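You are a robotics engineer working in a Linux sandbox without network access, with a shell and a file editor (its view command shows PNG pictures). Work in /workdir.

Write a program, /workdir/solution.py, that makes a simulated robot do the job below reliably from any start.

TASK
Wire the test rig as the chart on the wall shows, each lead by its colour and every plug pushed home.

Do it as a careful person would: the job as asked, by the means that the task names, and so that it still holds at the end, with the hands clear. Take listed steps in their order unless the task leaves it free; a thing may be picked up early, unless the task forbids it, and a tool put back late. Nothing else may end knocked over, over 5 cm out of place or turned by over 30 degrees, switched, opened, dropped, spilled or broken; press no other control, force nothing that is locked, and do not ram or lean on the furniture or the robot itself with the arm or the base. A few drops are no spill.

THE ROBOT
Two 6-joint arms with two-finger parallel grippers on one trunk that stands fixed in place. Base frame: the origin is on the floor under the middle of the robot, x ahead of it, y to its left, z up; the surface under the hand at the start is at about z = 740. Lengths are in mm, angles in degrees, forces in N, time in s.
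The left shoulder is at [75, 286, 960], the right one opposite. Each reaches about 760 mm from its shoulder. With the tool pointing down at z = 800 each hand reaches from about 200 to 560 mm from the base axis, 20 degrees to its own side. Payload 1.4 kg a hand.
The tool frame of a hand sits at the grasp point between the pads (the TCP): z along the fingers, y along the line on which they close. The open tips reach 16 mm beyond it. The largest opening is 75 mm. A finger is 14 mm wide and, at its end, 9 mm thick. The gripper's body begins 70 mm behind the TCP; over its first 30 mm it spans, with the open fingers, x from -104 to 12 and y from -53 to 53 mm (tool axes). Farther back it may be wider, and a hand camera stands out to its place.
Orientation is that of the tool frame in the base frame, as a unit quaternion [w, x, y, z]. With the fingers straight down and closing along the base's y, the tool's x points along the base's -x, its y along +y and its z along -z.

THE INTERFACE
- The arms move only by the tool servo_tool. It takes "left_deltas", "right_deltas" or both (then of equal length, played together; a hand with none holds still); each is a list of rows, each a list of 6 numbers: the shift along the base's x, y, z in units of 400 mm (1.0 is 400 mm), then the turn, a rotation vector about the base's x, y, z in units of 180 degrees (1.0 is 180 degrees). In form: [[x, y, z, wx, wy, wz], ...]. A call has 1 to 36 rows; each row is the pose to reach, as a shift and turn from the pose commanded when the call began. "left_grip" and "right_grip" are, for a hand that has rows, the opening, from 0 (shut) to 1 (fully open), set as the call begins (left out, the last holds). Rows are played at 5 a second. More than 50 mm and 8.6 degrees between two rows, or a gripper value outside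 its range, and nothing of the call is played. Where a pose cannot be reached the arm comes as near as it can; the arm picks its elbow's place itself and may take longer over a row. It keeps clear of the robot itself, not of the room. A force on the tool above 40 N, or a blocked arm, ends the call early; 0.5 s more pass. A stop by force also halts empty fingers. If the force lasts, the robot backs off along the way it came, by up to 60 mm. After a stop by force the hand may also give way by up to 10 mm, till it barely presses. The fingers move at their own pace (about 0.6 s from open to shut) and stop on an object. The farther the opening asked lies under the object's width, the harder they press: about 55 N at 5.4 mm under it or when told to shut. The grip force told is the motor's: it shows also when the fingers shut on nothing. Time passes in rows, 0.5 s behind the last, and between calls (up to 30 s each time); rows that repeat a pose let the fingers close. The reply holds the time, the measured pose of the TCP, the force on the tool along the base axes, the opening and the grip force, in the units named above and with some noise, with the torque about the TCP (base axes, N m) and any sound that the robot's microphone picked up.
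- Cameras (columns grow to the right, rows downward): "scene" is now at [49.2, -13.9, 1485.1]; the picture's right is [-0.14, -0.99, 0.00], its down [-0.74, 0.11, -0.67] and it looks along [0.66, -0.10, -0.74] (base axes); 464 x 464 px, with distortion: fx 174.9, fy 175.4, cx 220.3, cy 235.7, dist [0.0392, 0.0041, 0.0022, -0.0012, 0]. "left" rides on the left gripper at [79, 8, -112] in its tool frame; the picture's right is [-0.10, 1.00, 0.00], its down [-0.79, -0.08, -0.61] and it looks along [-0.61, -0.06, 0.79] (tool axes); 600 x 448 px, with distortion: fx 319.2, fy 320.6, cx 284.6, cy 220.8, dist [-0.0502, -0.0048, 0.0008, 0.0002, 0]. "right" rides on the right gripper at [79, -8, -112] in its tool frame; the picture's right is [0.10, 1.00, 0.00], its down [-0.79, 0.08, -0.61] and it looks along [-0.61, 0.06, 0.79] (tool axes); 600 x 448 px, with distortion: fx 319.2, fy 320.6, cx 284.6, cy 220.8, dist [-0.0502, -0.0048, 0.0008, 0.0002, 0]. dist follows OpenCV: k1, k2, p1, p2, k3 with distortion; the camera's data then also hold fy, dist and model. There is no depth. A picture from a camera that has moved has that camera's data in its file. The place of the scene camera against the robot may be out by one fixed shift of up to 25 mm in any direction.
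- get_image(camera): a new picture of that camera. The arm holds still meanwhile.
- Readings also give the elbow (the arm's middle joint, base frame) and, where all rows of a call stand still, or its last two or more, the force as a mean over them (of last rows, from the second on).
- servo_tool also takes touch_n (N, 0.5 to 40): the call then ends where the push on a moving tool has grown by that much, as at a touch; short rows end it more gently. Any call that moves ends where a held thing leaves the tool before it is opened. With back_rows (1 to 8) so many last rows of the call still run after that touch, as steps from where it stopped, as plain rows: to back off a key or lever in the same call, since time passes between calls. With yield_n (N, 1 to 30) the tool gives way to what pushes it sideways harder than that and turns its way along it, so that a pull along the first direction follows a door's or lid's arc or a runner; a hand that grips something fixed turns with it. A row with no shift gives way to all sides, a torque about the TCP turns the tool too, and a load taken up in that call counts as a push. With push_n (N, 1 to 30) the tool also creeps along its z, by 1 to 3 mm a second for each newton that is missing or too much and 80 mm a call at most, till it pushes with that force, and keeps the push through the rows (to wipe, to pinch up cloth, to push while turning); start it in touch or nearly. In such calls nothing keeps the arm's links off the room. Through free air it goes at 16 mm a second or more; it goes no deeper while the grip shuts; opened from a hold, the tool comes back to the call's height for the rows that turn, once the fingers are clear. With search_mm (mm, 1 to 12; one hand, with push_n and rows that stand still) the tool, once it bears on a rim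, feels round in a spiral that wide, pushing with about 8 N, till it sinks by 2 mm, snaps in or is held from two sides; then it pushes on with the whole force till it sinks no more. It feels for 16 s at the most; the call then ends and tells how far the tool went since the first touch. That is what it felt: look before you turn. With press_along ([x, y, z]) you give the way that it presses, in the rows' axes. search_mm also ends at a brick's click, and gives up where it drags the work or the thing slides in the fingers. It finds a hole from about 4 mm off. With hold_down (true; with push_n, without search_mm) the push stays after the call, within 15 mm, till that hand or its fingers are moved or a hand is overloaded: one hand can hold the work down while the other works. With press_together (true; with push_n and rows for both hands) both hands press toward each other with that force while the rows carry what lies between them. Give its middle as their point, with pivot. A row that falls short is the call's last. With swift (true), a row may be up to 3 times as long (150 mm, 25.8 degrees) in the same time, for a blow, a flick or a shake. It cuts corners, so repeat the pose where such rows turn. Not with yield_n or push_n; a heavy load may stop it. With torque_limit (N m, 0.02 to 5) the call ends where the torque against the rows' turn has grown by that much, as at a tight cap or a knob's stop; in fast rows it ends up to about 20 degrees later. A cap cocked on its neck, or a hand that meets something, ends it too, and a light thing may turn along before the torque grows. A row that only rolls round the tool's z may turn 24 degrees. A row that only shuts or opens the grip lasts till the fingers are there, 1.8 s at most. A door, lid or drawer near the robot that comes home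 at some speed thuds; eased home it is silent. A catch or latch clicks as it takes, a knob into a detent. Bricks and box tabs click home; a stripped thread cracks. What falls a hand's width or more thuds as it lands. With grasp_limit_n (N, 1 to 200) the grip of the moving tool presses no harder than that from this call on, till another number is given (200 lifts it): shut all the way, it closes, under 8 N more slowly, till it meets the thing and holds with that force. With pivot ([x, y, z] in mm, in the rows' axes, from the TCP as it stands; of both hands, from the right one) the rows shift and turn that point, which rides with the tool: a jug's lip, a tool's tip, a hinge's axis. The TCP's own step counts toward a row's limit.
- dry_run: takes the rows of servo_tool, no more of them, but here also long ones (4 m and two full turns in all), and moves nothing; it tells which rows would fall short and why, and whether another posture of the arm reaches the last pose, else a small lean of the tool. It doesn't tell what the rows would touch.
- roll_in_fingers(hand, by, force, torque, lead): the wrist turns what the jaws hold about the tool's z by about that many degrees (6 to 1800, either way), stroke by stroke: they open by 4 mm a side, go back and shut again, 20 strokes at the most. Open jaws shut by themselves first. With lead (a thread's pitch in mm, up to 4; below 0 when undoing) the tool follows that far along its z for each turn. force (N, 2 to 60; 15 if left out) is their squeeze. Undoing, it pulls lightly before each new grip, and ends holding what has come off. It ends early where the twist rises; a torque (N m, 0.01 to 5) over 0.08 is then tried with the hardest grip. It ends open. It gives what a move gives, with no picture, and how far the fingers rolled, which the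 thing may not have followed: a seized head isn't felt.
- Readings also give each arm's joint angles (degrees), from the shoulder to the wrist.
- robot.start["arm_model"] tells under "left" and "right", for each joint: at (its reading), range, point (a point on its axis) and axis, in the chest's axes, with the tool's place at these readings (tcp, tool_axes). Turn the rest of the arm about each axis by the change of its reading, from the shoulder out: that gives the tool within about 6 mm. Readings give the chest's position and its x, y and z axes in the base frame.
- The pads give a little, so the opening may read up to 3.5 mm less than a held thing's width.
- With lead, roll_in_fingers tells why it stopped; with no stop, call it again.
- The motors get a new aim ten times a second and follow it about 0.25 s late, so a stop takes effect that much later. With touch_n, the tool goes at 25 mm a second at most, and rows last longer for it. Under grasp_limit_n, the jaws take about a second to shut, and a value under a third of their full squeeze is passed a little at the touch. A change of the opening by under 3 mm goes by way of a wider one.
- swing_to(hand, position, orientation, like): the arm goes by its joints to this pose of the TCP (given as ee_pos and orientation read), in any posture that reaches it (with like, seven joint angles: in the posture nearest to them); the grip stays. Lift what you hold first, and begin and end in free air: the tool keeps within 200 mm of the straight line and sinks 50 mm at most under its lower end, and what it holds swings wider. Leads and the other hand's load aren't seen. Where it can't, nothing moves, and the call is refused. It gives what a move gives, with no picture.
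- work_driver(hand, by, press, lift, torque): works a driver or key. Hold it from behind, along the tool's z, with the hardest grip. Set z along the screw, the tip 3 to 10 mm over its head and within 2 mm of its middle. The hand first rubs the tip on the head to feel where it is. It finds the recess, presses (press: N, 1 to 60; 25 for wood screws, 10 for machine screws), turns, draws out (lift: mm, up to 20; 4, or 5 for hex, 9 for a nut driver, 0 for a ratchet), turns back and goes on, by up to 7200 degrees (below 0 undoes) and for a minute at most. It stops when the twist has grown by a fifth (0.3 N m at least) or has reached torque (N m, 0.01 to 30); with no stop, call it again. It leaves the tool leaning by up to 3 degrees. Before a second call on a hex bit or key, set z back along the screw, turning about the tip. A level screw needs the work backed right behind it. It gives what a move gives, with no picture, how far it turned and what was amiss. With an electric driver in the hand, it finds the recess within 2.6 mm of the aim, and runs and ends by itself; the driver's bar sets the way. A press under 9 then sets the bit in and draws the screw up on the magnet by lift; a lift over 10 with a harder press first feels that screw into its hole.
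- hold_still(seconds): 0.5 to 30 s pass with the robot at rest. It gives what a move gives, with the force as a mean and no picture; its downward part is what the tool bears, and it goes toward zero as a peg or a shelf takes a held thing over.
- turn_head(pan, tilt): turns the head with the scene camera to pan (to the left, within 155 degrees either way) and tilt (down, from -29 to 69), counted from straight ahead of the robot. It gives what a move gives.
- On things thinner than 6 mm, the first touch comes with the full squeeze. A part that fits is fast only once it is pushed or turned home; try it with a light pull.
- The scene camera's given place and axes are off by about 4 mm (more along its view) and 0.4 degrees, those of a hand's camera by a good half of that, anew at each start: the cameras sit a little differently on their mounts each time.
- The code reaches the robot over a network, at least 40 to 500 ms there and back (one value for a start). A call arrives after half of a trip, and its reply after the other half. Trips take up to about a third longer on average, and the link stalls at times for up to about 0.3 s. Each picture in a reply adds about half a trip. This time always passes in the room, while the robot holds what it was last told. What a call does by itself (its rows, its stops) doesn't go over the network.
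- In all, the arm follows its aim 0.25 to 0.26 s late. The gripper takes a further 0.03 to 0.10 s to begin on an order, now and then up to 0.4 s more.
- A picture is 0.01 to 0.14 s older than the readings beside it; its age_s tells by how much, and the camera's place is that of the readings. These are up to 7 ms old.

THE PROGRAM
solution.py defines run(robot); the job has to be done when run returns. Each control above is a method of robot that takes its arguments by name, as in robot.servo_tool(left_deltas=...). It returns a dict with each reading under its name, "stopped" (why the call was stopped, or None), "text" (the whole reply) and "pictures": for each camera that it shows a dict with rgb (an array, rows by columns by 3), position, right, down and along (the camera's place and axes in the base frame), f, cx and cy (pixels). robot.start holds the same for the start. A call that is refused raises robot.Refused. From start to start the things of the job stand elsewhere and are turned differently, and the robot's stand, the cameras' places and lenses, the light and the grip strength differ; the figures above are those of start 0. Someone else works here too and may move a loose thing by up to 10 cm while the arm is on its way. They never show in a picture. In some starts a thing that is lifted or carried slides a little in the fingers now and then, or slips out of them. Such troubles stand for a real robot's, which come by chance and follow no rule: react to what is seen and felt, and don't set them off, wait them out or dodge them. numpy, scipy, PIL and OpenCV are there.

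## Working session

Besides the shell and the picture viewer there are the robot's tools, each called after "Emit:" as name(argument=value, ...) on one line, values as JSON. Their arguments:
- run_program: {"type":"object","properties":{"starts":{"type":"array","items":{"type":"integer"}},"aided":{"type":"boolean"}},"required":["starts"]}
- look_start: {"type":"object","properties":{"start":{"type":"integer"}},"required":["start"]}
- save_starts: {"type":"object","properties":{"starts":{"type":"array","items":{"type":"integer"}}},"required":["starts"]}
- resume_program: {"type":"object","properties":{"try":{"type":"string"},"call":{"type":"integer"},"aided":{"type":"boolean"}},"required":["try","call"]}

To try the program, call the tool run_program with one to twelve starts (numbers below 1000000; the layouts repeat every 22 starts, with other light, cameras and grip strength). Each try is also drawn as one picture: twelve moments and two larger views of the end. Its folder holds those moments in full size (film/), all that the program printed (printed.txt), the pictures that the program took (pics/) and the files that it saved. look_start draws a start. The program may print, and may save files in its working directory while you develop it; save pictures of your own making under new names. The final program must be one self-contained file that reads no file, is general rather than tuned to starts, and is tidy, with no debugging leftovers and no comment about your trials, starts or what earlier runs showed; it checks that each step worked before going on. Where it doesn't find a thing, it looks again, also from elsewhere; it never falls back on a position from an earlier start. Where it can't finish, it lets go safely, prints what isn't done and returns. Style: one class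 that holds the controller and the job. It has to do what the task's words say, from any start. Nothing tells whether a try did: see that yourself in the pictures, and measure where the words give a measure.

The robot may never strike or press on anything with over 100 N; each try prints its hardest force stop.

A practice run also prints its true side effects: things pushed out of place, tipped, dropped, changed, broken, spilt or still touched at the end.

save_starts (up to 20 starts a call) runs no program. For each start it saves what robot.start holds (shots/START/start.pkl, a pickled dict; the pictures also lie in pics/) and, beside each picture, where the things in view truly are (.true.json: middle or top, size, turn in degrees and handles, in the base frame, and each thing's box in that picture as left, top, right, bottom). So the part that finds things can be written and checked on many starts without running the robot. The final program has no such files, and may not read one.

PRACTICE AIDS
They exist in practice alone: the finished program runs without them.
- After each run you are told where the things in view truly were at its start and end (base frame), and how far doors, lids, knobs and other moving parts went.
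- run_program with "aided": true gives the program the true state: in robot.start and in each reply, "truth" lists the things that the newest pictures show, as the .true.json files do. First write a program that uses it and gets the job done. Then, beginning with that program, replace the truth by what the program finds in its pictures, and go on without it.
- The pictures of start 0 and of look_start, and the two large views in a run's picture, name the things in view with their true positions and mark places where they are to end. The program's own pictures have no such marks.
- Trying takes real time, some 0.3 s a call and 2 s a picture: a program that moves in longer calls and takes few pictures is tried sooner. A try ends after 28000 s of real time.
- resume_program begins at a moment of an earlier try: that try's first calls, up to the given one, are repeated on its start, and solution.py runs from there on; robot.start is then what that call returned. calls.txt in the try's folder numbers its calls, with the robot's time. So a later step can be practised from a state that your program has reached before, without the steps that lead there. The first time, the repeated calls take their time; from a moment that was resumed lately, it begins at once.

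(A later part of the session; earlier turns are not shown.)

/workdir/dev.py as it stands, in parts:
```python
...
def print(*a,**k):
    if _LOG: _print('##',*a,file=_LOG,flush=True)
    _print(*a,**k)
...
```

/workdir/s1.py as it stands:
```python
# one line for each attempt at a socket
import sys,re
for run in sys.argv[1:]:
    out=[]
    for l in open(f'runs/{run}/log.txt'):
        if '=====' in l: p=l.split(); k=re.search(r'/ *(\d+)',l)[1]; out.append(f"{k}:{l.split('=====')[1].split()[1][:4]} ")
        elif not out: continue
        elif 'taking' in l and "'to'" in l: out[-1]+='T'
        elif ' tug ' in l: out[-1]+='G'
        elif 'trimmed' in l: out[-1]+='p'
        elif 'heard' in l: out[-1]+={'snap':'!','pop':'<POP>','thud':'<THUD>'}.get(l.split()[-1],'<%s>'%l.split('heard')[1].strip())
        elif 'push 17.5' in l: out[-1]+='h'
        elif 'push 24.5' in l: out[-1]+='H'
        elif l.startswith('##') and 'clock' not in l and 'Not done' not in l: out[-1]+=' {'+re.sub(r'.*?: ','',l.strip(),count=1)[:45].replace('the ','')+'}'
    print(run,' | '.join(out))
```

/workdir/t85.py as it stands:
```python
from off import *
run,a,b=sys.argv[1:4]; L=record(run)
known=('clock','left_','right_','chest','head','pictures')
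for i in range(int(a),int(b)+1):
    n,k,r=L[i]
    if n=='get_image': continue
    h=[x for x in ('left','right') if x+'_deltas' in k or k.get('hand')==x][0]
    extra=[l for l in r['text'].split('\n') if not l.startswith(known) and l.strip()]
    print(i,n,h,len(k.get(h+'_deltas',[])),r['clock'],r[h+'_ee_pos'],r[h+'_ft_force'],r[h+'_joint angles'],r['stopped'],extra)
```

Emit:
run_program(starts=[162,184,206,186,208,196,174,170,173,160,165,167], aided=true)

```text
start 162: the program ran to its end; ended at 883 s after 442 calls; force stops 0; side effects: none; picture: runs/044_start162/film.png
truly, at the start (base frame, mm): red lead middle [269.0, -11.0, 743.0]; red plug middle [239.0, 161.0, 746.0], turned 10.0 degrees; red plug middle [299.0, -183.0, 746.0], turned -170.0 degrees; yellow lead middle [400.0, 81.0, 744.0]; yellow plug middle [461.0, 244.0, 746.0], turned -16.0 degrees; yellow plug middle [355.0, -87.0, 746.0], turned 174.0 degrees; blue lead middle [426.0, 86.0, 743.0]; blue plug middle [401.0, 262.0, 746.0], turned 1.0 degrees; blue plug middle [448.0, -90.0, 746.0], turned -177.0 degrees; green lead middle [276.0, -389.0, 743.0]; green plug middle [252.0, -214.0, 746.0], turned 8.0 degrees; green plug middle [300.0, -564.0, 746.0], turned -172.0 degrees; white lead middle [456.0, -357.0, 743.0]; white plug middle [438.0, -183.0, 746.0], turned 6.0 degrees; white plug middle [473.0, -531.0, 746.0], turned -174.0 degrees; purple lead middle [407.0, -302.0, 743.0]
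truly, at the end (base frame, mm): red lead middle [427.0, 96.0, 772.0]; red plug middle [494.0, 222.0, 783.0], turned -90.0 degrees; red plug middle [494.0, -30.0, 782.0], turned -91.0 degrees; yellow lead middle [427.0, 16.0, 769.0]; yellow plug middle [495.0, 140.0, 782.0], turned -90.0 degrees; yellow plug middle [495.0, -110.0, 783.0], turned -91.0 degrees; blue lead middle [405.0, 0.0, 761.0]; blue plug middle [495.0, 58.0, 782.0], turned -90.0 degrees; blue plug middle [495.0, -70.0, 782.0], turned -90.0 degrees; green lead middle [409.0, -274.0, 762.0]; green plug middle [496.0, -190.0, 782.0], turned -90.0 degrees; green plug middle [495.0, -358.0, 782.0], turned -91.0 degrees; white lead middle [418.0, -335.0, 763.0]; white plug middle [493.0, -230.0, 782.0], turned -90.0 degrees; white plug middle [493.0, -440.0, 782.0], turned -90.0 degrees; purple lead middle [429.0, -397.0, 766.0]
All plugs are home.
clock 883.1 calls 442 pics 124 real 873

start 184: the program ran to its end; ended at 917 s after 443 calls; force stops 0; side effects: none; picture: runs/044_start184/film.png
truly, at the start (base frame, mm): red lead middle [269.0, -11.0, 743.0]; red plug middle [239.0, 161.0, 746.0], turned 10.0 degrees; red plug middle [299.0, -183.0, 746.0], turned -170.0 degrees; yellow lead middle [400.0, 81.0, 744.0]; yellow plug middle [461.0, 244.0, 746.0], turned -16.0 degrees; yellow plug middle [355.0, -87.0, 746.0], turned 174.0 degrees; blue lead middle [426.0, 86.0, 743.0]; blue plug middle [401.0, 262.0, 746.0], turned 1.0 degrees; blue plug middle [448.0, -90.0, 746.0], turned -177.0 degrees; green lead middle [276.0, -389.0, 743.0]; green plug middle [252.0, -214.0, 746.0], turned 8.0 degrees; green plug middle [300.0, -564.0, 746.0], turned -172.0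 degrees; white lead middle [456.0, -357.0, 743.0]; white plug middle [438.0, -183.0, 746.0], turned 6.0 degrees; white plug middle [473.0, -531.0, 746.0], turned -174.0 degrees; purple lead middle [407.0, -302.0, 743.0]
truly, at the end (base frame, mm): red lead middle [427.0, 96.0, 773.0]; red plug middle [494.0, 222.0, 783.0], turned -89.0 degrees; red plug middle [493.0, -30.0, 783.0], turned -90.0 degrees; yellow lead middle [427.0, 16.0, 769.0]; yellow plug middle [495.0, 140.0, 782.0], turned -91.0 degrees; yellow plug middle [495.0, -110.0, 783.0], turned -91.0 degrees; blue lead middle [405.0, 1.0, 760.0]; blue plug middle [495.0, 58.0, 782.0], turned -90.0 degrees; blue plug middle [495.0, -70.0, 782.0], turned -91.0 degrees; green lead middle [409.0, -274.0, 763.0]; green plug middle [495.0, -190.0, 782.0], turned -90.0 degrees; green plug middle [495.0, -358.0, 782.0], turned -91.0 degrees; white lead middle [417.0, -335.0, 763.0]; white plug middle [493.0, -230.0, 782.0], turned -89.0 degrees; white plug middle [493.0, -439.0, 782.0], turned -92.0 degrees; purple lead middle [428.0, -397.0, 767.0]
white plug for CAMERA: the fingers did not shut on the white lead alone
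All plugs are home.
clock 917.3 calls 443 pics 126 real 898

start 206: the program ran to its end; ended at 826 s after 423 calls; force stops 0; side effects: none; picture: runs/044_start206/film.png
truly, at the start (base frame, mm): red lead middle [269.0, -11.0, 743.0]; red plug middle [239.0, 161.0, 746.0], turned 10.0 degrees; red plug middle [299.0, -183.0, 746.0], turned -170.0 degrees; yellow lead middle [400.0, 81.0, 744.0]; yellow plug middle [461.0, 244.0, 746.0], turned -16.0 degrees; yellow plug middle [355.0, -87.0, 746.0], turned 174.0 degrees; blue lead middle [426.0, 86.0, 743.0]; blue plug middle [401.0, 262.0, 746.0], turned 1.0 degrees; blue plug middle [448.0, -90.0, 746.0], turned -177.0 degrees; green lead middle [276.0, -389.0, 743.0]; green plug middle [252.0, -214.0, 746.0], turned 8.0 degrees; green plug middle [300.0, -564.0, 746.0], turned -172.0 degrees; white lead middle [456.0, -357.0, 743.0]; white plug middle [438.0, -183.0, 746.0], turned 6.0 degrees; white plug middle [473.0, -531.0, 746.0], turned -174.0 degrees; purple lead middle [407.0, -302.0, 743.0]
truly, at the end (base frame, mm): red lead middle [427.0, 96.0, 774.0]; red plug middle [493.0, 222.0, 783.0], turned -90.0 degrees; red plug middle [493.0, -30.0, 783.0], turned -92.0 degrees; yellow lead middle [427.0, 16.0, 770.0]; yellow plug middle [495.0, 140.0, 782.0], turned -90.0 degrees; yellow plug middle [495.0, -110.0, 783.0], turned -91.0 degrees; blue lead middle [405.0, 1.0, 761.0]; blue plug middle [495.0, 58.0, 782.0], turned -91.0 degrees; blue plug middle [495.0, -70.0, 782.0], turned -91.0 degrees; green lead middle [408.0, -275.0, 765.0]; green plug middle [495.0, -191.0, 783.0], turned -89.0 degrees; green plug middle [495.0, -358.0, 782.0], turned -91.0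 degrees; white lead middle [417.0, -336.0, 761.0]; white plug middle [493.0, -230.0, 782.0], turned -89.0 degrees; white plug middle [493.0, -440.0, 782.0], turned -91.0 degrees; purple lead middle [428.0, -397.0, 770.0]
white plug for CAMERA: the fingers did not shut on the white lead alone
All plugs are home.
clock 826.3 calls 423 pics 123 real 873

start 186: the program ran to its end; ended at 958 s after 488 calls; force stops 0; side effects: none; picture: runs/044_start186/film.png
truly, at the start (base frame, mm): red lead middle [250.0, 184.0, 743.0]; red plug middle [248.0, 359.0, 746.0], turned 1.0 degrees; red plug middle [251.0, 9.0, 746.0], turned -179.0 degrees; yellow lead middle [292.0, 175.0, 743.0]; yellow plug middle [281.0, 350.0, 746.0], turned 4.0 degrees; yellow plug middle [304.0, -2.0, 746.0], turned -176.0 degrees; blue lead middle [391.0, 59.0, 743.0]; blue plug middle [364.0, 233.0, 746.0], turned 9.0 degrees; blue plug middle [418.0, -116.0, 746.0], turned -171.0 degrees; green lead middle [217.0, -279.0, 743.0]; green plug middle [245.0, -104.0, 746.0], turned -9.0 degrees; green plug middle [189.0, -453.0, 746.0], turned 171.0 degrees; white lead middle [372.0, -187.0, 744.0]; white plug middle [347.0, -14.0, 746.0], turned 12.0 degrees; white plug middle [417.0, -356.0, 746.0], turned -168.0 degrees; purple lead middle [388.0, -287.0, 743.0]
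truly, at the end (base frame, mm): red lead middle [377.0, 196.0, 771.0]; red plug middle [444.0, 322.0, 782.0], turned -90.0 degrees; red plug middle [444.0, 70.0, 782.0], turned -91.0 degrees; yellow lead middle [376.0, 116.0, 773.0]; yellow plug middle [445.0, 240.0, 782.0], turned -90.0 degrees; yellow plug middle [445.0, -9.0, 783.0], turned -91.0 degrees; blue lead middle [356.0, 97.0, 762.0]; blue plug middle [445.0, 158.0, 782.0], turned -91.0 degrees; blue plug middle [445.0, 30.0, 782.0], turned -90.0 degrees; green lead middle [362.0, -173.0, 761.0]; green plug middle [445.0, -90.0, 781.0], turned -89.0 degrees; green plug middle [446.0, -258.0, 782.0], turned -90.0 degrees; white lead middle [369.0, -233.0, 760.0]; white plug middle [443.0, -130.0, 781.0], turned -90.0 degrees; white plug middle [444.0, -340.0, 782.0], turned -90.0 degrees; purple lead middle [379.0, -298.0, 767.0]
blue plug for A: the fingers did not shut on the blue lead alone
red plug for BATTERY: the fingers did not get around the red plug
All plugs are home.
clock 958.4 calls 488 pics 145 real 1008

start 208: the program ran to its end; ended at 1060 s after 508 calls; force stops 0; side effects: none; picture: runs/044_start208/film.png
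truly, at the start (base frame, mm): red lead middle [250.0, 184.0, 743.0]; red plug middle [248.0, 359.0, 746.0], turned 0.0 degrees; red plug middle [251.0, 9.0, 746.0], turned -180.0 degrees; yellow lead middle [292.0, 174.0, 743.0]; yellow plug middle [281.0, 350.0, 746.0], turned 4.0 degrees; yellow plug middle [304.0, -2.0, 746.0], turned -176.0 degrees; blue lead middle [391.0, 59.0, 743.0]; blue plug middle [364.0, 233.0, 746.0], turned 9.0 degrees; blue plug middle [418.0, -116.0, 746.0], turned -171.0 degrees; green lead middle [217.0, -279.0, 743.0]; green plug middle [245.0, -104.0, 746.0], turned -9.0 degrees; green plug middle [189.0, -453.0, 746.0], turned 171.0 degrees; white lead middle [372.0, -187.0, 744.0]; white plug middle [347.0, -14.0, 746.0], turned 12.0 degrees; white plug middle [417.0, -356.0, 746.0], turned -168.0 degrees; purple lead middle [388.0, -287.0, 743.0]
truly, at the end (base frame, mm): red lead middle [378.0, 195.0, 769.0]; red plug middle [444.0, 322.0, 782.0], turned -89.0 degrees; red plug middle [444.0, 70.0, 782.0], turned -91.0 degrees; yellow lead middle [376.0, 116.0, 771.0]; yellow plug middle [445.0, 240.0, 782.0], turned -90.0 degrees; yellow plug middle [445.0, -9.0, 782.0], turned -92.0 degrees; blue lead middle [356.0, 94.0, 762.0]; blue plug middle [445.0, 158.0, 782.0], turned -89.0 degrees; blue plug middle [445.0, 30.0, 783.0], turned -91.0 degrees; green lead middle [383.0, -157.0, 766.0]; green plug middle [445.0, -258.0, 782.0], turned -89.0 degrees; green plug middle [445.0, -90.0, 782.0], turned -90.0 degrees; white lead middle [370.0, -234.0, 759.0]; white plug middle [443.0, -130.0, 781.0], turned -90.0 degrees; white plug middle [443.0, -340.0, 782.0], turned -90.0 degrees; purple lead middle [379.0, -297.0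, 765.0]
blue plug for A: the fingers did not shut on the blue lead alone
blue plug for A: the fingers did not shut on the blue lead alone
All plugs are home.
clock 1059.8 calls 508 pics 150 real 1000

start 196: the program ran to its end; ended at 1158 s after 544 calls; force stops 0; side effects: none; picture: runs/044_start196/film.png
truly, at the start (base frame, mm): red lead middle [241.0, 193.0, 743.0]; red plug middle [252.0, 368.0, 746.0], turned -4.0 degrees; red plug middle [230.0, 19.0, 746.0], turned 176.0 degrees; yellow lead middle [194.0, 86.0, 743.0]; yellow plug middle [204.0, 262.0, 746.0], turned -3.0 degrees; yellow plug middle [184.0, -90.0, 746.0], turned 177.0 degrees; blue lead middle [324.0, 154.0, 743.0]; blue plug middle [345.0, 329.0, 746.0], turned -7.0 degrees; blue plug middle [302.0, -22.0, 746.0], turned 173.0 degrees; green lead middle [240.0, -246.0, 743.0]; green plug middle [254.0, -70.0, 746.0], turned -5.0 degrees; green plug middle [226.0, -422.0, 746.0], turned 175.0 degrees; white lead middle [333.0, -187.0, 743.0]; white plug middle [345.0, -13.0, 746.0], turned -4.0 degrees; white plug middle [321.0, -361.0, 746.0], turned 176.0 degrees; purple lead middle [407.0, -185.0, 743.0]
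truly, at the end (base frame, mm): red lead middle [377.0, 195.0, 769.0]; red plug middle [443.0, 322.0, 781.0], turned -89.0 degrees; red plug middle [444.0, 70.0, 782.0], turned -90.0 degrees; yellow lead middle [376.0, 116.0, 770.0]; yellow plug middle [445.0, 240.0, 782.0], turned -90.0 degrees; yellow plug middle [445.0, -10.0, 782.0], turned -90.0 degrees; blue lead middle [356.0, 98.0, 759.0]; blue plug middle [445.0, 158.0, 782.0], turned -90.0 degrees; blue plug middle [445.0, 30.0, 782.0], turned -90.0 degrees; green lead middle [369.0, -190.0, 768.0]; green plug middle [445.0, -89.0, 782.0], turned -91.0 degrees; green plug middle [445.0, -258.0, 782.0], turned -89.0 degrees; white lead middle [368.0, -233.0, 761.0]; white plug middle [443.0, -130.0, 781.0], turned -90.0 degrees; white plug middle [444.0, -340.0, 782.0], turned -91.0 degrees; purple lead middle [380.0, -297.0, 764.0]
purple plug for SOUND: the fingers did not get around the purple plug
purple plug for SOUND: the fingers did not get around the purple plug
All plugs are home.
clock 1157.8 calls 544 pics 168 real 1084

start 174: the program ran to its end; ended at 1263 s after 632 calls; force stops 0; side effects: none; picture: runs/044_start174/film.png
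truly, at the start (base frame, mm): red lead middle [241.0, 193.0, 743.0]; red plug middle [252.0, 368.0, 746.0], turned -4.0 degrees; red plug middle [230.0, 19.0, 746.0], turned 176.0 degrees; yellow lead middle [194.0, 86.0, 743.0]; yellow plug middle [204.0, 262.0, 746.0], turned -3.0 degrees; yellow plug middle [184.0, -90.0, 746.0], turned 177.0 degrees; blue lead middle [324.0, 154.0, 743.0]; blue plug middle [345.0, 329.0, 746.0], turned -7.0 degrees; blue plug middle [302.0, -22.0, 746.0], turned 173.0 degrees; green lead middle [240.0, -246.0, 743.0]; green plug middle [254.0, -70.0, 746.0], turned -5.0 degrees; green plug middle [226.0, -422.0, 746.0], turned 175.0 degrees; white lead middle [333.0, -187.0, 743.0]; white plug middle [345.0, -13.0, 746.0], turned -4.0 degrees; white plug middle [321.0, -361.0, 746.0], turned 176.0 degrees; purple lead middle [407.0, -185.0, 743.0]
truly, at the end (base frame, mm): red lead middle [377.0, 196.0, 772.0]; red plug middle [443.0, 322.0, 782.0], turned -90.0 degrees; red plug middle [444.0, 70.0, 782.0], turned -90.0 degrees; yellow lead middle [377.0, 116.0, 771.0]; yellow plug middle [445.0, 240.0, 782.0], turned -89.0 degrees; yellow plug middle [445.0, -10.0, 782.0], turned -90.0 degrees; blue lead middle [356.0, 98.0, 760.0]; blue plug middle [445.0, 158.0, 782.0], turned -90.0 degrees; blue plug middle [445.0, 30.0, 782.0], turned -90.0 degrees; green lead middle [373.0, -183.0, 784.0]; green plug middle [445.0, -90.0, 782.0], turned -90.0 degrees; green plug middle [445.0, -258.0, 782.0], turned -90.0 degrees; white lead middle [370.0, -228.0, 763.0]; white plug middle [444.0, -130.0, 782.0], turned -90.0 degrees; white plug middle [443.0, -340.0, 782.0], turned -90.0 degrees; purple lead middle [381.0, -300.0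, 763.0]
purple plug for SOUND: the fingers did not get around the purple plug
purple plug for SOUND: the fingers did not get around the purple plug
purple plug for SOUND: the fingers did not get around the purple plug again
purple plug for SOUND: the purple plug slipped out
All plugs are home.
clock 1262.6 calls 632 pics 189 real 1215

start 170: the program ran to its end; ended at 1932 s after 929 calls; force stops 3, the hardest at 40 N; side effects: none; picture: runs/044_start170/film.png
truly, at the start (base frame, mm): red lead middle [207.0, 85.0, 743.0]; red plug middle [219.0, 259.0, 746.0], turned -4.0 degrees; red plug middle [194.0, -90.0, 746.0], turned 176.0 degrees; yellow lead middle [290.0, 142.0, 743.0]; yellow plug middle [313.0, 316.0, 746.0], turned -7.0 degrees; yellow plug middle [267.0, -34.0, 746.0], turned 173.0 degrees; blue lead middle [399.0, 124.0, 743.0]; blue plug middle [410.0, 300.0, 746.0], turned -4.0 degrees; blue plug middle [387.0, -52.0, 746.0], turned 176.0 degrees; green lead middle [230.0, -343.0, 743.0]; green plug middle [243.0, -167.0, 746.0], turned -4.0 degrees; green plug middle [217.0, -519.0, 746.0], turned 176.0 degrees; white lead middle [365.0, -236.0, 744.0]; white plug middle [317.0, -69.0, 746.0], turned 16.0 degrees; white plug middle [415.0, -403.0, 747.0], turned -163.0 degrees; purple lead middle [382.0, -319.0, 743.0]
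truly, at the end (base frame, mm): red lead middle [377.0, 145.0, 771.0]; red plug middle [444.0, 272.0, 782.0], turned -90.0 degrees; red plug middle [443.0, 20.0, 781.0], turned -90.0 degrees; yellow lead middle [377.0, 65.0, 770.0]; yellow plug middle [445.0, 190.0, 782.0], turned -89.0 degrees; yellow plug middle [445.0, -60.0, 782.0], turned -90.0 degrees; blue lead middle [355.0, 47.0, 761.0]; blue plug middle [445.0, 108.0, 782.0], turned -90.0 degrees; blue plug middle [445.0, -20.0, 782.0], turned -90.0 degrees; green lead middle [362.0, -228.0, 764.0]; green plug middle [446.0, -140.0, 782.0], turned -90.0 degrees; green plug middle [445.0, -308.0, 782.0], turned -90.0 degrees; white lead middle [368.0, -276.0, 767.0]; white plug middle [444.0, -180.0, 782.0], turned -90.0 degrees; white plug middle [443.0, -390.0, 782.0], turned -91.0 degrees; purple lead middle [380.0, -348.0, 769.0]
red plug for BATTERY: the arm was stopped: stopped in row 1 (left hand): the force on the tool passed its limit at 40 N (the readings are from after the stop); the commanded pose is now the measured one
red plug for BATTERY: the arm was stopped: stopped in row 1 (left hand): the force on the tool passed its limit at 40 N (the readings are from after the stop); the commanded pose is now the measured one
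purple plug for SOUND: the plug is not home
purple plug for SOUND: the plug is not home
green plug for SERVO: another plug was heard to come out
green plug for SERVO: the fingers did not shut on the green lead alone
white plug for CAMERA: the fingers did not shut on the white lead alone
white plug for CAMERA: the fingers did not shut on the white lead alone
green plug for D: the fingers did not get around the green plug
green plug for D: the fingers did not shut on the green plug alone
red plug for BATTERY: the arm was stopped: stopped in row 1 (left hand): the force on the tool passed its limit at 40 N (the readings are from after the stop); the commanded pose is now the measured one
green plug for SERVO: the fingers did not get around the green plug
All plugs are home.
clock 1931.7 calls 929 pics 283 real 1859

start 173: the program ran to its end; ended at 920 s after 494 calls; force stops 0; side effects: none; picture: runs/044_start173/film.png
truly, at the start (base frame, mm): red lead middle [227.0, 189.0, 743.0]; red plug middle [244.0, 363.0, 746.0], turned -6.0 degrees; red plug middle [210.0, 15.0, 746.0], turned 174.0 degrees; yellow lead middle [355.0, 115.0, 747.0]; yellow plug middle [310.0, 287.0, 746.0], turned 15.0 degrees; yellow plug middle [399.0, -55.0, 746.0], turned -165.0 degrees; blue lead middle [369.0, 192.0, 743.0]; blue plug middle [356.0, 368.0, 746.0], turned 4.0 degrees; blue plug middle [381.0, 16.0, 746.0], turned -176.0 degrees; green lead middle [218.0, -258.0, 743.0]; green plug middle [248.0, -84.0, 746.0], turned -9.0 degrees; green plug middle [189.0, -432.0, 746.0], turned 171.0 degrees; white lead middle [304.0, -178.0, 743.0]; white plug middle [327.0, -5.0, 746.0], turned -7.0 degrees; white plug middle [281.0, -351.0,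 746.0], turned 173.0 degrees; purple lead middle [355.0, -250.0, 743.0]
truly, at the end (base frame, mm): red lead middle [380.0, 195.0, 765.0]; red plug middle [444.0, 322.0, 782.0], turned -90.0 degrees; red plug middle [443.0, 71.0, 783.0], turned -92.0 degrees; yellow lead middle [382.0, 117.0, 761.0]; yellow plug middle [445.0, 240.0, 782.0], turned -91.0 degrees; yellow plug middle [445.0, -9.0, 781.0], turned -91.0 degrees; blue lead middle [355.0, 98.0, 762.0]; blue plug middle [445.0, 158.0, 782.0], turned -91.0 degrees; blue plug middle [445.0, 31.0, 783.0], turned -91.0 degrees; green lead middle [358.0, -174.0, 764.0]; green plug middle [445.0, -90.0, 783.0], turned -89.0 degrees; green plug middle [445.0, -258.0, 782.0], turned -90.0 degrees; white lead middle [367.0, -237.0, 763.0]; white plug middle [444.0, -130.0, 782.0], turned -90.0 degrees; white plug middle [444.0, -340.0, 782.0], turned -90.0 degrees; purple lead middle [379.0, -295.0, 764.0]
While pushing: the arm was stopped: stopped in row 15 (left hand): the arm was blocked (hand on something outside); the commanded pose is now the measured one
All plugs are home.
clock 920.2 calls 494 pics 141 real 938

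start 160: the program ran to its end; ended at 985 s after 492 calls; force stops 0; side effects: none; picture: runs/044_start160/film.png
truly, at the start (base frame, mm): red lead middle [207.0, 88.0, 743.0]; red plug middle [210.0, 262.0, 746.0], turned -1.0 degrees; red plug middle [204.0, -87.0, 746.0], turned 179.0 degrees; yellow lead middle [282.0, 65.0, 743.0]; yellow plug middle [269.0, 241.0, 746.0], turned 4.0 degrees; yellow plug middle [295.0, -111.0, 746.0], turned -176.0 degrees; blue lead middle [340.0, 82.0, 743.0]; blue plug middle [325.0, 258.0, 746.0], turned 5.0 degrees; blue plug middle [355.0, -94.0, 746.0], turned -175.0 degrees; green lead middle [211.0, -357.0, 743.0]; green plug middle [196.0, -181.0, 746.0], turned 5.0 degrees; white lead middle [303.0, -402.0, 743.0]; white plug middle [311.0, -228.0, 746.0], turned -2.0 degrees; white plug middle [296.0, -576.0, 746.0], turned 178.0 degrees; purple lead middle [380.0, -396.0, 743.0]; purple plug middle [376.0, -219.0, 746.0], turned 1.0 degrees
truly, at the end (base frame, mm): red lead middle [378.0, 95.0, 773.0]; red plug middle [444.0, 222.0, 782.0], turned -90.0 degrees; red plug middle [444.0, -30.0, 782.0], turned -91.0 degrees; yellow lead middle [377.0, 14.0, 770.0]; yellow plug middle [445.0, 140.0, 782.0], turned -89.0 degrees; yellow plug middle [445.0, -110.0, 782.0], turned -90.0 degrees; blue lead middle [355.0, -4.0, 760.0]; blue plug middle [445.0, 58.0, 782.0], turned -90.0 degrees; blue plug middle [445.0, -70.0, 781.0], turned -90.0 degrees; green lead middle [359.0, -274.0, 764.0]; green plug middle [445.0, -190.0, 782.0], turned -90.0 degrees; green plug middle [445.0, -358.0, 782.0], turned -90.0 degrees; white lead middle [367.0, -337.0, 765.0]; white plug middle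 [443.0, -230.0, 782.0], turned -90.0 degrees; white plug middle [444.0, -440.0, 782.0], turned -90.0 degrees; purple lead middle [379.0, -397.0, 766.0]
All plugs are home.
clock 984.9 calls 492 pics 143 real 943

start 165: the program ran to its end; ended at 832 s after 431 calls; force stops 0; side effects: none; picture: runs/044_start165/film.png
truly, at the start (base frame, mm): red lead middle [215.0, 160.0, 743.0]; red plug middle [188.0, 333.0, 746.0], turned 9.0 degrees; red plug middle [243.0, -12.0, 746.0], turned -171.0 degrees; yellow lead middle [277.0, 156.0, 743.0]; yellow plug middle [277.0, 333.0, 746.0], turned 0.0 degrees; yellow plug middle [277.0, -20.0, 746.0], turned 180.0 degrees; blue lead middle [398.0, 122.0, 743.0]; blue plug middle [394.0, 298.0, 746.0], turned 1.0 degrees; blue plug middle [401.0, -55.0, 746.0], turned -179.0 degrees; green lead middle [213.0, -274.0, 743.0]; green plug middle [188.0, -99.0, 746.0], turned 8.0 degrees; green plug middle [237.0, -448.0, 746.0], turned -172.0 degrees; white lead middle [274.0, -263.0, 743.0]; white plug middle [265.0, -89.0, 746.0], turned 3.0 degrees; white plug middle [284.0, -437.0, 746.0], turned -177.0 degrees; purple lead middle [351.0, -270.0, 743.0]
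truly, at the end (base frame, mm): red lead middle [375.0, 195.0, 771.0]; red plug middle [444.0, 322.0, 783.0], turned -89.0 degrees; yellow lead middle [382.0, 111.0, 773.0]; yellow plug middle [445.0, 240.0, 782.0], turned -91.0 degrees; yellow plug middle [445.0, -10.0, 782.0], turned -90.0 degrees; blue lead middle [355.0, 98.0, 761.0]; blue plug middle [445.0, 158.0, 782.0], turned -90.0 degrees; blue plug middle [445.0, 30.0, 782.0], turned -91.0 degrees; green lead middle [359.0, -176.0, 763.0]; green plug middle [445.0, -90.0, 782.0], turned -90.0 degrees; green plug middle [445.0, -258.0, 782.0], turned -89.0 degrees; white lead middle [366.0, -238.0, 764.0]; white plug middle [443.0, -130.0, 782.0], turned -89.0 degrees; white plug middle [444.0, -340.0, 782.0], turned -90.0 degrees; purple lead middle [379.0, -297.0, 766.0]; purple plug middle [446.0, -170.0, 782.0], turned -90.0 degrees
All plugs are home.
clock 832.0 calls 431 pics 124 real 846

start 167: the program ran to its end; ended at 1005 s after 519 calls; force stops 0; side effects: none; picture: runs/044_start167/film.png
truly, at the start (base frame, mm): red lead middle [217.0, 39.0, 743.0]; red plug middle [224.0, 214.0, 746.0], turned -2.0 degrees; red plug middle [210.0, -136.0, 746.0], turned 178.0 degrees; yellow lead middle [287.0, 107.0, 743.0]; yellow plug middle [275.0, 283.0, 746.0], turned 4.0 degrees; yellow plug middle [299.0, -69.0, 746.0], turned -176.0 degrees; blue lead middle [394.0, 117.0, 743.0]; blue plug middle [391.0, 293.0, 746.0], turned 1.0 degrees; blue plug middle [396.0, -59.0, 746.0], turned -179.0 degrees; green lead middle [233.0, -334.0, 743.0]; green plug middle [256.0, -159.0, 746.0], turned -8.0 degrees; white lead middle [283.0, -335.0, 743.0]; white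 plug middle [313.0, -163.0, 746.0], turned -10.0 degrees; white plug middle [253.0, -507.0, 746.0], turned 170.0 degrees; purple lead middle [372.0, -332.0, 743.0]; purple plug middle [366.0, -156.0, 746.0], turned 2.0 degrees
truly, at the end (base frame, mm): red lead middle [377.0, 146.0, 773.0]; red plug middle [444.0, 272.0, 782.0], turned -90.0 degrees; red plug middle [443.0, 21.0, 782.0], turned -92.0 degrees; yellow lead middle [376.0, 65.0, 771.0]; yellow plug middle [445.0, 190.0, 782.0], turned -90.0 degrees; yellow plug middle [445.0, -59.0, 783.0], turned -92.0 degrees; blue lead middle [355.0, 50.0, 761.0]; blue plug middle [445.0, 108.0, 782.0], turned -90.0 degrees; blue plug middle [445.0, -20.0, 782.0], turned -91.0 degrees; green lead middle [358.0, -226.0, 765.0]; green plug middle [445.0, -140.0, 782.0], turned -89.0 degrees; green plug middle [446.0, -308.0, 782.0], turned -90.0 degrees; white lead middle [366.0, -286.0, 765.0]; white plug middle [444.0, -180.0, 782.0], turned -90.0 degrees; white plug middle [443.0, -390.0, 782.0], turned -91.0 degrees; purple lead middle [379.0, -347.0, 767.0]
yellow plug for JOYSTICK: the yellow plug did not go into JOYSTICK
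All plugs are home.
clock 1004.6 calls 519 pics 138 real 1042
```

```bash
cd /workdir; python s1.py $(ls runs | grep ^044); grep -c astray runs/044*/log.txt; grep -n -B14 -A3 "force on the tool" runs/044_start170/log.txt | cut -c1-170 | head -70
```

```text
044_start160 13:SONA p!h | 20:A p!h | 29:JOYS p!h | 36:B p!h | 45:POWE GphH!h | 60:BATT GTp!h | 78:SPEA p!h | 85:SOUN p!h | 92:CAME p!hhH | 101:USB p!h | 108:D GTp!h | 121:SERV p!h {## All plugs are home.}
044_start162 13:A p!h | 20:SONA p!h | 27:JOYS p!h | 34:B p!h | 41:BATT Tp!h | 51:POWE p!h | 58:CAME Gp!hhH | 70:USB p!h | 77:SPEA p!hhH | 86:SOUN p!hhH | 95:SERV p!h | 102:D p!h {## All plugs are home.}
044_start165 13:A p!h | 20:SONA p!h | 27:JOYS p!h | 34:B p!h | 41:BATT GTp!h | 55:POWE p!h | 62:SPEA p!h | 69:SOUN pphH!h | 80:CAME p!h | 87:USB p!h | 94:D Gp!h | 104:SERV p!h {## All plugs are home.}
044_start167 13:A ph!H | 20:SONA p!h | 27:JOYS pppppp {yellow plug did not go into JOYSTICK} | 43:JOYS p!h | 50:B p!h | 57:POWE Gp!h | 67:BATT Tp!h | 78:SPEA p!h | 85:SOUN p!h | 92:CAME pp!h | 101:USB p!h | 108:SERV Gp!h | 118:D p!h {## All plugs are home.}
044_start170 13:SONA p!h | 20:A p!h | 27:JOYS p!h | 35:B pp!h | 44:POWE Gp!h | 55:BATT T {arm was stopped: stopped in row 1 (left h} | 60:BATT T {arm was stopped: stopped in row 1 (left h} | 65:CAME p!h | 72:USB p!h | 79:SPEA p!h | 86:SOUN phHhH {plug is not home} | 96:SOUN hH {plug is not home} | 100:SERV <POP>T<to come out> | 120:SERV G<THUD> {fingers did not shut on green lead al} | 128:CAME G {fingers did not shut on white lead al} | 134:CAME G {fingers did not shut on white lead al} | 137:USB TphH!h | 154:D T {fingers did not get around green plug} | 163:D GG {fingers did not shut on green plug al} | 177:BATT T {arm was stopped: stopped in row 1 (left h} | 185:BATT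 GTphH!h | 200:CAME Tp!hhH | 215:SOUN Tp!h | 230:SERV T {fingers did not get around green plug} | 242:SERV GTp!h | 257:D Tp!h {## All plugs are home.}
044_start173 13:POWE Tp!h | 25:BATT TphH!h | 38:B p!h | 45:JOYS ph {arm was stopped: stopped in row 15 (left }!h | 54:SONA p!h | 61:A p!h | 72:SPEA p!h | 79:SOUN phH!h | 89:CAME p!h | 96:USB p!h | 103:SERV GTppp!h | 121:D p!h {## All plugs are home.}
044_start174 13:SONA p!h | 20:A p!h | 27:BATT p!h | 34:POWE p!hhH | 43:B Gp!h | 53:JOYS Tp!h | 67:SERV Tp!h | 77:D p!h | 84:SOUN T {fingers did not get around purple plu} | 93:SOUN T {fingers did not get around purple plu} | 102:SPEA phH!h | 111:CAME p!h | 118:USB p!h | 125:SOUN T {fingers did not get around purple plu} | 140:SOUN G {purple plug slipped out} | 147:SOUN p!h | 166:BATT  | 167:B hH | 170:D hH | 173:USB hH {## All plugs are home.}
044_start184 13:A p!h | 20:SONA p!h | 28:JOYS p!h | 35:B p!h | 42:BATT Tp!h | 52:POWE p!h | 59:CAME G {fingers did not shut on white lead al} | 62:CAME GGp!hhH | 77:USB p!h | 84:SPEA p!h | 91:SOUN p!h | 99:SERV p!h | 106:D p!h {## All plugs are home.}
044_start186 13:A G {fingers did not shut on blue lead alo} | 16:A Gp!h | 29:SONA p!h | 37:BATT  {fingers did not get around red plug} | 45:BATT p!h | 52:POWE p!h | 59:JOYS p!h | 66:B p!h | 74:CAME p!h | 81:USB p!h | 88:SPEA p!h | 95:SOUN p!h | 105:SERV GTTp!h | 125:D p!h {## All plugs are home.}
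044_start196 13:SONA p!h | 20:A p!h | 27:BATT p!h | 34:POWE p!hhH | 43:B Gp!h | 53:JOYS Tp!h | 65:SERV Tp!h | 75:D p!h | 82:SOUN T {fingers did not get around purple plu} | 91:SOUN T {fingers did not get around purple plu} | 100:SPEA p!h | 107:CAME p!h | 114:USB p!h | 121:SOUN Tpp!h | 152:B hH {## All plugs are home.}
044_start206 13:A p!h | 20:SONA p!h | 27:JOYS p!h | 34:B p!h | 41:BATT Tp!h | 51:POWE p!h | 58:CAME G {fingers did not shut on white lead al} | 61:CAME GGp!h | 74:USB p!h | 81:SPEA p!h | 88:SOUN p!h | 95:SERV p!h | 102:D p!h {## All plugs are home.}
044_start208 13:A G {fingers did not shut on blue lead alo} | 16:A G {fingers did not shut on blue lead alo} | 19:SONA p!h | 26:BATT p!h | 33:POWE p!h | 40:JOYS p!h | 47:B pp!h | 56:CAME pp!h | 65:USB p!h | 72:SPEA p!h | 79:SOUN phH!h | 91:SERV p!h | 106:D Gp!h | 124:A Gp!h {## All plugs are home.}
runs/044_start160/log.txt:0
runs/044_start162/log.txt:0
runs/044_start165/log.txt:0
runs/044_start167/log.txt:0
runs/044_start170/log.txt:1
runs/044_start173/log.txt:0
runs/044_start174/log.txt:3
runs/044_start184/log.txt:0
runs/044_start186/log.txt:0
runs/044_start196/log.txt:2
runs/044_start206/log.txt:0
runs/044_start208/log.txt:0
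112- 174/ 54   trimmed [1.1 0.1 3.7] T[429 20 787] -89.0 95
113- 175/ 54   push 3.5 [6.0 0.4 7.2] T[434 19 791] -89.0 96
114- 176/ 54   push 3.5 [9.7 1.9 -2.8] T[438 19 780] -88.0 94
115- 177/ 54   heard snap
116- 177/ 54   push 17.5 [15.1 1.1 -2.3] T[443 20 781] -88.0 94
117- 178/ 54   push 3.5 [15.7 1.0 -2.3] T[443 20 781] -88.0 94
118- 183/ 55   gap POWER [(0.8, 0.64), (0.9, 0.62), (0.9, 0.67), (7.0, 0.42), (11.2, 0.46)] cover 0.97 rig 0.73 T[443 20 781] -88.0 94
119- 183/ 55   inspect POWER [0 0 -80] 0.73 148 [0.6 -0.9 0.6 -0.1 -0.2 -0.2]
120- 183/ 55 ===== red BATTERY clock 369.8 real 395
121- 185/ 56 seen red [-238 360] [('[-227 363]', 112, '[1.08 0.00]')]
122- 187/ 57 taking red left [0 0 -35] ('to', '[-120 372]', 40, True)
123- 189/ 58   hover ('[-228.4 365.5 -38.0]', 113, '[1.17 0.95]')
124- 191/ 59   at [-227.5 365.8 -37.9] 113 0.8 miss [0.0 2.3 12.8]
125- 193/ 60   at [-227.9 366.0 -38.0] 113 0.76 miss [0.2 2.9 1.8]
126:## red plug for BATTERY: the arm was stopped: stopped in row 1 (left hand): the force on the tool passed its limit at 40 N (the readings are from after the stop); the
127- 197/ 60 ===== red BATTERY clock 393.9 real 419
128- 200/ 61 seen red [-227 363] [('[-226 361]', 108, '[1.04 0.00]')]
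129- 202/ 62 taking red left [0 0 -35] ('to', '[-120 372]', 40, True)
130- 204/ 63   hover ('[-226.2 363.6 -37.7]', 107, '[1.10 0.80]')
131- 206/ 64   at [-225.9 363.9 -37.5] 108 0.82 miss [1.0 1.7 13.2]
132- 208/ 65   at [-226.3 363.7 -37.8] 109 0.78 miss [1.2 1.7 1.5]
133:## red plug for BATTERY: the arm was stopped: stopped in row 1 (left hand): the force on the tool passed its limit at 40 N (the readings are from after the stop); the
134- 212/ 65 ===== white CAMERA clock 418.9 real 441
135- 216/ 66 seen white [-41 -305] [('[-42 -304]', -74, '[1.16 0.00]')]
136- 216/ 66 taking white right [0 -45 0] 
--
372- 599/177   width 28.1 54.4
373-## green plug for D: the fingers did not shut on the green plug alone
374- 601/177 ===== red BATTERY clock 1239.5 real 1287
375- 605/178   gap BATTERY [(1.5, 0.08), (3.0, 0.08), (3.2, 0.1), (3.4, 0.1), (12.4, 0.13)] cover 0.0 rig 0.7 T[232 256 746] 13.0 90
376- 605/178   inspect BATTERY [0 0 80] 0.7 165 [-0.8 0.7 -0.8 0.1 0.2 -0.1]
377- 607/179   gap BATTERY [(0.5, 0.09), (0.7, 0.08), (3.1, 0.12), (9.7, 0.13), (9.8, 0.15)] cover 0.0 rig 0.63 T[232 256 746] 13.0 90
378- 607/179   inspect BATTERY [0 0 -80] 0.63 167 [0.3 0.1 0.5 0.1 -0.1 -0.2]
379- 609/180   gap BATTERY [(1.5, 0.1), (1.6, 0.07), (3.5, 0.09), (3.7, 0.14), (15.0, 0.11)] cover 0.0 rig 0.72 T[232 256 746] 13.0 90
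380- 609/180   inspect BATTERY [10 -12 80] 0.72 140 [-0.7 1.0 -0.6 0.1 0.2 0.1]
381- 611/181 seen red [-226 361] [('[-225 356]', 99, '[1.02 0.00]')]
382- 613/182 taking red left [0 0 -35] ('to', '[-120 342]', 40, True)
383- 615/183   hover ('[-224.2 359.5 -37.5]', 102, '[1.12 0.83]')
384- 617/184   at [-224.4 359.9 -37.1] 102 0.84 miss [-0.1 1.4 13.2]
385- 619/185   at [-225.0 359.6 -36.1] 103 0.86 miss [1.0 1.5 0.9]
386:## red plug for BATTERY: the arm was stopped: stopped in row 1 (left hand): the force on the tool passed its limit at 40 N (the readings are from after the stop); the
387- 622/185 ===== red BATTERY clock 1288.6 real 1316
388- 625/186 seen red [-225 356] [('[-223 355]', 107, '[0.98 0.00]')]
389- 627/187 tug red [-223 355] ('left', '[-211 311]', -40, -12, '[7 -24 12 33 -29 35 43 -68 4]')
```

```bash
cd /workdir && python t85.py 044_start170 188 197 | cut -c1-330; python t85.py 044_start170 206 211 | cut -c1-330; python t85.py 044_start170 617 622 | cut -c1-330; cat t3.py; python t3.py 044_start170 "[59,60,65,185]"
```

```text
188 servo_tool left 21 382.5 [230.1, 259.8, 806.9] [-0.1, 0.4, 2.0] [-1.3, -8.0, 0.0, 155.6, 29.1, 89.5, 76.9] None ["left joints allow a turn about the tool's z of: [170.0, -20.0]"]
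190 servo_tool left 9 385.3 [228.7, 260.4, 770.0] [0.9, -0.8, 2.9] [-1.9, 1.8, 0.0, 159.9, 14.9, 89.2, 77.6] None ["left joints allow a turn about the tool's z of: [170.0, -10.0]"]
192 servo_tool left 6 387.6 [227.7, 260.9, 759.1] [-2.7, -0.4, 10.3] [-2.5, 5.7, 0.0, 160.8, 10.1, 88.8, 76.4] None ["left joints allow a turn about the tool's z of: [20.0, -10.0]"]
194 servo_tool left 6 389.0 [228.1, 260.2, 759.4] [1.5, 0.1, -0.2] [-2.3, 5.6, 0.0, 160.6, 10.4, 88.8, 76.4] stopped in row 1 (left hand): the force on the tool passed its limit at 40 N (the readings are from after the stop); the commanded pose is now the measured one ["left joints allow a turn about the tool's z of: [60.0, -10.
195 swing_to left 0 389.9 [228.9, 260.5, 759.9] [-0.8, -0.3, 0.4] [-2.4, 5.6, 0.0, 160.6, 10.2, 88.8, 76.4] None ['stops so far: 1, the hardest at 40 N']
196 servo_tool left 4 391.6 [229.0, 260.5, 760.0] [-1.5, 0.1, 0.1] [-2.3, 5.6, 0.0, 160.5, 10.3, 88.8, 76.4] None ["left joints allow a turn about the tool's z of: [70.0, -10.0]", 'stops so far: 1, the hardest at 40 N']
197 servo_tool left 8 393.9 [228.7, 260.7, 803.7] [0.1, 0.0, -2.3] [-2.4, -8.2, 0.0, 156.9, 27.5, 88.8, 76.4] None ["left joints allow a turn about the tool's z of: [180.0, -20.0]", 'stops so far: 1, the hardest at 40 N']
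207 servo_tool left 6 412.6 [229.9, 259.0, 758.7] [-1.8, 3.1, 9.1] [-1.2, 6.7, 0.0, 159.4, 10.6, 89.1, 72.8] None ["left joints allow a turn about the tool's z of: [10.0, -20.0]", 'stops so far: 1, the hardest at 40 N']
209 servo_tool left 6 414.0 [229.8, 259.5, 759.1] [0.2, 1.4, 1.4] [-1.3, 6.5, 0.0, 159.4, 10.7, 89.2, 72.7] stopped in row 1 (left hand): the force on the tool passed its limit at 40 N (the readings are from after the stop); the commanded pose is now the measured one ["left joints allow a turn about the tool's z of: [50.0, -20.0
210 swing_to left 0 414.9 [229.8, 259.5, 759.4] [-0.6, 0.0, 0.0] [-1.3, 6.5, 0.0, 159.4, 10.8, 89.3, 72.7] None ['stops so far: 2, the hardest at 40 N']
211 servo_tool left 4 416.6 [233.0, 259.3, 759.8] [-0.3, 1.0, -0.7] [-1.3, 6.5, 0.0, 159.2, 10.3, 89.1, 72.7] None ["left joints allow a turn about the tool's z of: [60.0, -20.0]", 'stops so far: 2, the hardest at 40 N']
618 servo_tool left 6 1284.3 [231.5, 255.1, 758.4] [-0.5, 1.2, 8.8] [0.5, 7.8, 0.0, 158.0, 11.0, 89.1, 68.8] None ["left joints allow a turn about the tool's z of: [10.0, -20.0]", 'stops so far: 2, the hardest at 40 N']
620 servo_tool left 6 1285.7 [232.1, 254.2, 759.4] [1.4, 0.7, -0.4] [0.5, 7.8, 0.0, 157.8, 11.1, 89.0, 68.8] stopped in row 1 (left hand): the force on the tool passed its limit at 40 N (the readings are from after the stop); the commanded pose is now the measured one ["left joints allow a turn about the tool's z of: [50.0, -30.
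621 swing_to left 0 1286.5 [232.0, 254.2, 759.4] [0.1, 0.5, 1.4] [0.5, 7.8, 0.0, 157.8, 11.1, 89.0, 68.8] None ['stops so far: 3, the hardest at 40 N']
622 servo_tool left 7 1288.6 [232.3, 254.8, 802.1] [0.2, 0.4, -2.2] [0.5, -4.6, 0.0, 154.3, 27.0, 89.0, 68.7] None ["left joints allow a turn about the tool's z of: [170.0, -30.0]", 'stops so far: 3, the hardest at 40 N']
from off import *
from tools import mont
L=record(sys.argv[1]); P=[(k['camera'],r) for n,k,r in L if n=='get_image']; ims=[]
for j in eval(sys.argv[2]):
    c,r=P[j]; i=cv2.imdecode(np.frombuffer(r['pictures'][c]['rgb'],np.uint8),1)[:,:,::-1]
    i=np.ascontiguousarray((255*((i if c=='scene' else i[::-1,::-1])[:448]/255)**.7).astype(np.uint8)); cv2.putText(i,str(j),(5,30),0,1,(0,255,255),2); ims.append(i)
cv2.imwrite('tmp/a.png',mont(ims,3 if len(ims)>4 else 2,0.7 if len(ims)>4 else 1))
```

View /workdir/tmp/a.png

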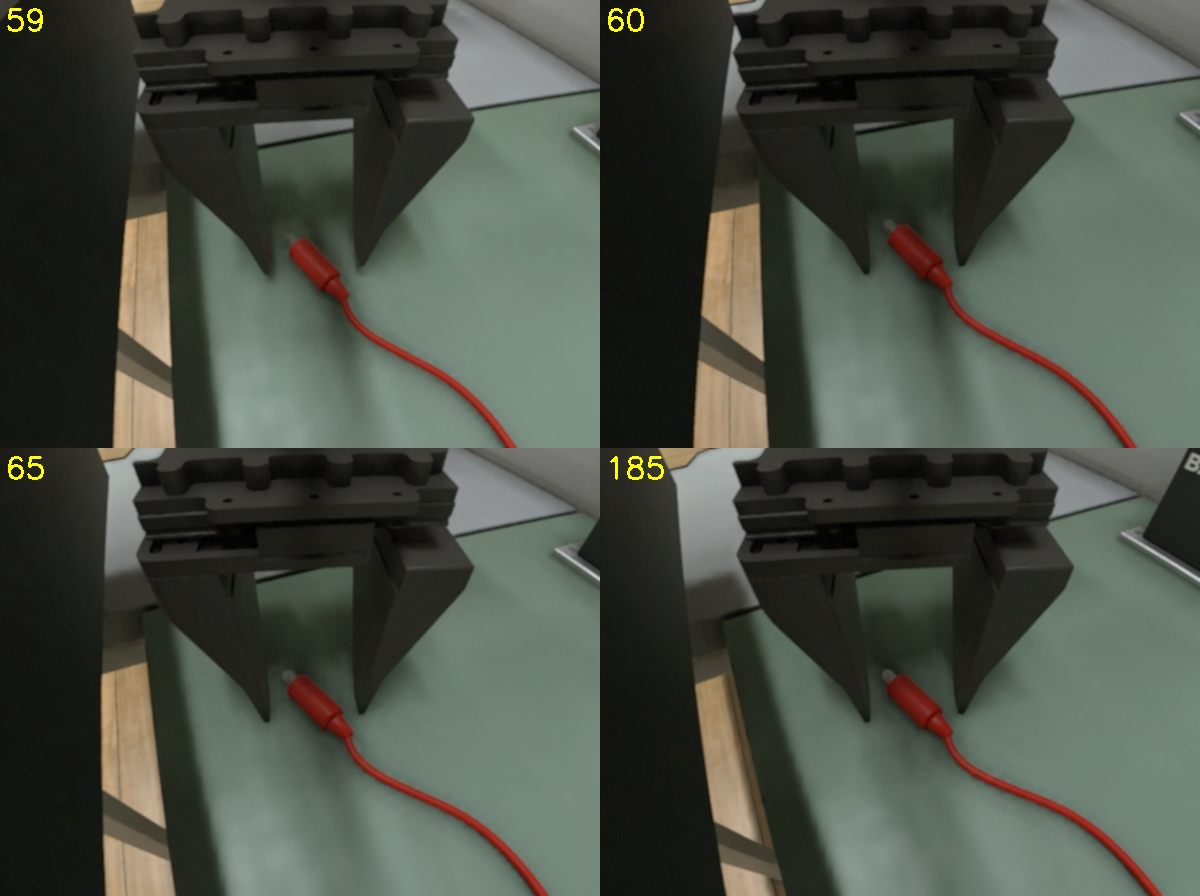

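```bash
cd /workdir && sed -n 188,198p runs/044_start170/calls.txt | cut -c1-160; cat res.py; cat > solution.py <<'E'
import numpy as np
def run(robot):
    def show(tag,r):
        print(tag,r['left_ee_pos'],r['left_ft_force'],r['left_torque'],r['left_grip_width'],r['left_joint angles'],r['stopped'] and r['stopped'][:60],[l for l in r['text'].split('\n') if 'allow' in l or 'short' in l])
    def mv(d,n=4,**k):
        return robot.servo_tool(left_deltas=[[d[0]/400,d[1]/400,d[2]/400,0,0,0]]*n,**k)
    show('hold',robot.hold_still(seconds=1))
    show('still',mv((0,0,0)))
    for i in range(3): show('up1',mv((0,0,1.5)))
    show('down',mv((0,0,-4.5)))
    for i in range(3): show('fwd2',mv((2,0,0)))
    show('back',mv((-6,0,0)))
    show('shut',mv((0,0,0),6,left_grip=0.0))
E
```

```text
188 382.5 s servo_tool
189 382.7 s get_image
190 385.3 s servo_tool
191 385.5 s get_image
192 387.6 s servo_tool
193 387.8 s get_image
194 389.0 s servo_tool
195 389.9 s swing_to
196 391.6 s servo_tool
197 393.9 s servo_tool
198 395.6 s servo_tool
# python res.py RUN PIC JOBFILE : builds a solution.py that goes on from just before that picture; prints the call to resume at
import sys,pickle,base64,zlib,re
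run,k,job=sys.argv[1],int(sys.argv[2]),sys.argv[3]
snap=dict(pickle.load(open(f'runs/{run}/snaps.pkl','rb')))[k]
calls=[int(l.split()[0]) for l in open(f'runs/{run}/calls.txt') if 'get_image' in l]
src=''.join(open(f).read() for f in ('part1.py','part2.py','dev.py'))+f'''
import base64,zlib
def run(robot):
    global _LOG; _LOG=open('log.txt','w')
    globals()['MOST_TRIES']=6
    rec=Rec(robot); w=object.__new__(RigWiring); w.__dict__.update(_pk.loads(zlib.decompress(base64.b64decode({base64.b64encode(zlib.compress(snap))!r}))))
    w.robot=rec; w.reply=robot.start; w.rig_edges=w.make_rig_edges(); w.hand_points=w.make_hand_points(); upgrade(w)
    try: job(w)
    except Exception: _tb.print_exc(); print(_tb.format_exc())
    finally: rec.save(); _pk.dump(w.__dict__.get('snaps'),open('snaps.pkl','wb')); print('clock',w.reply['clock'],'calls',rec.n,'pics',rec.pics,'real',round(_time.time()-_T0))
'''+open(job).read()
open('solution.py','w').write(src); print('resume',run,'at call',calls[k]-1)
```

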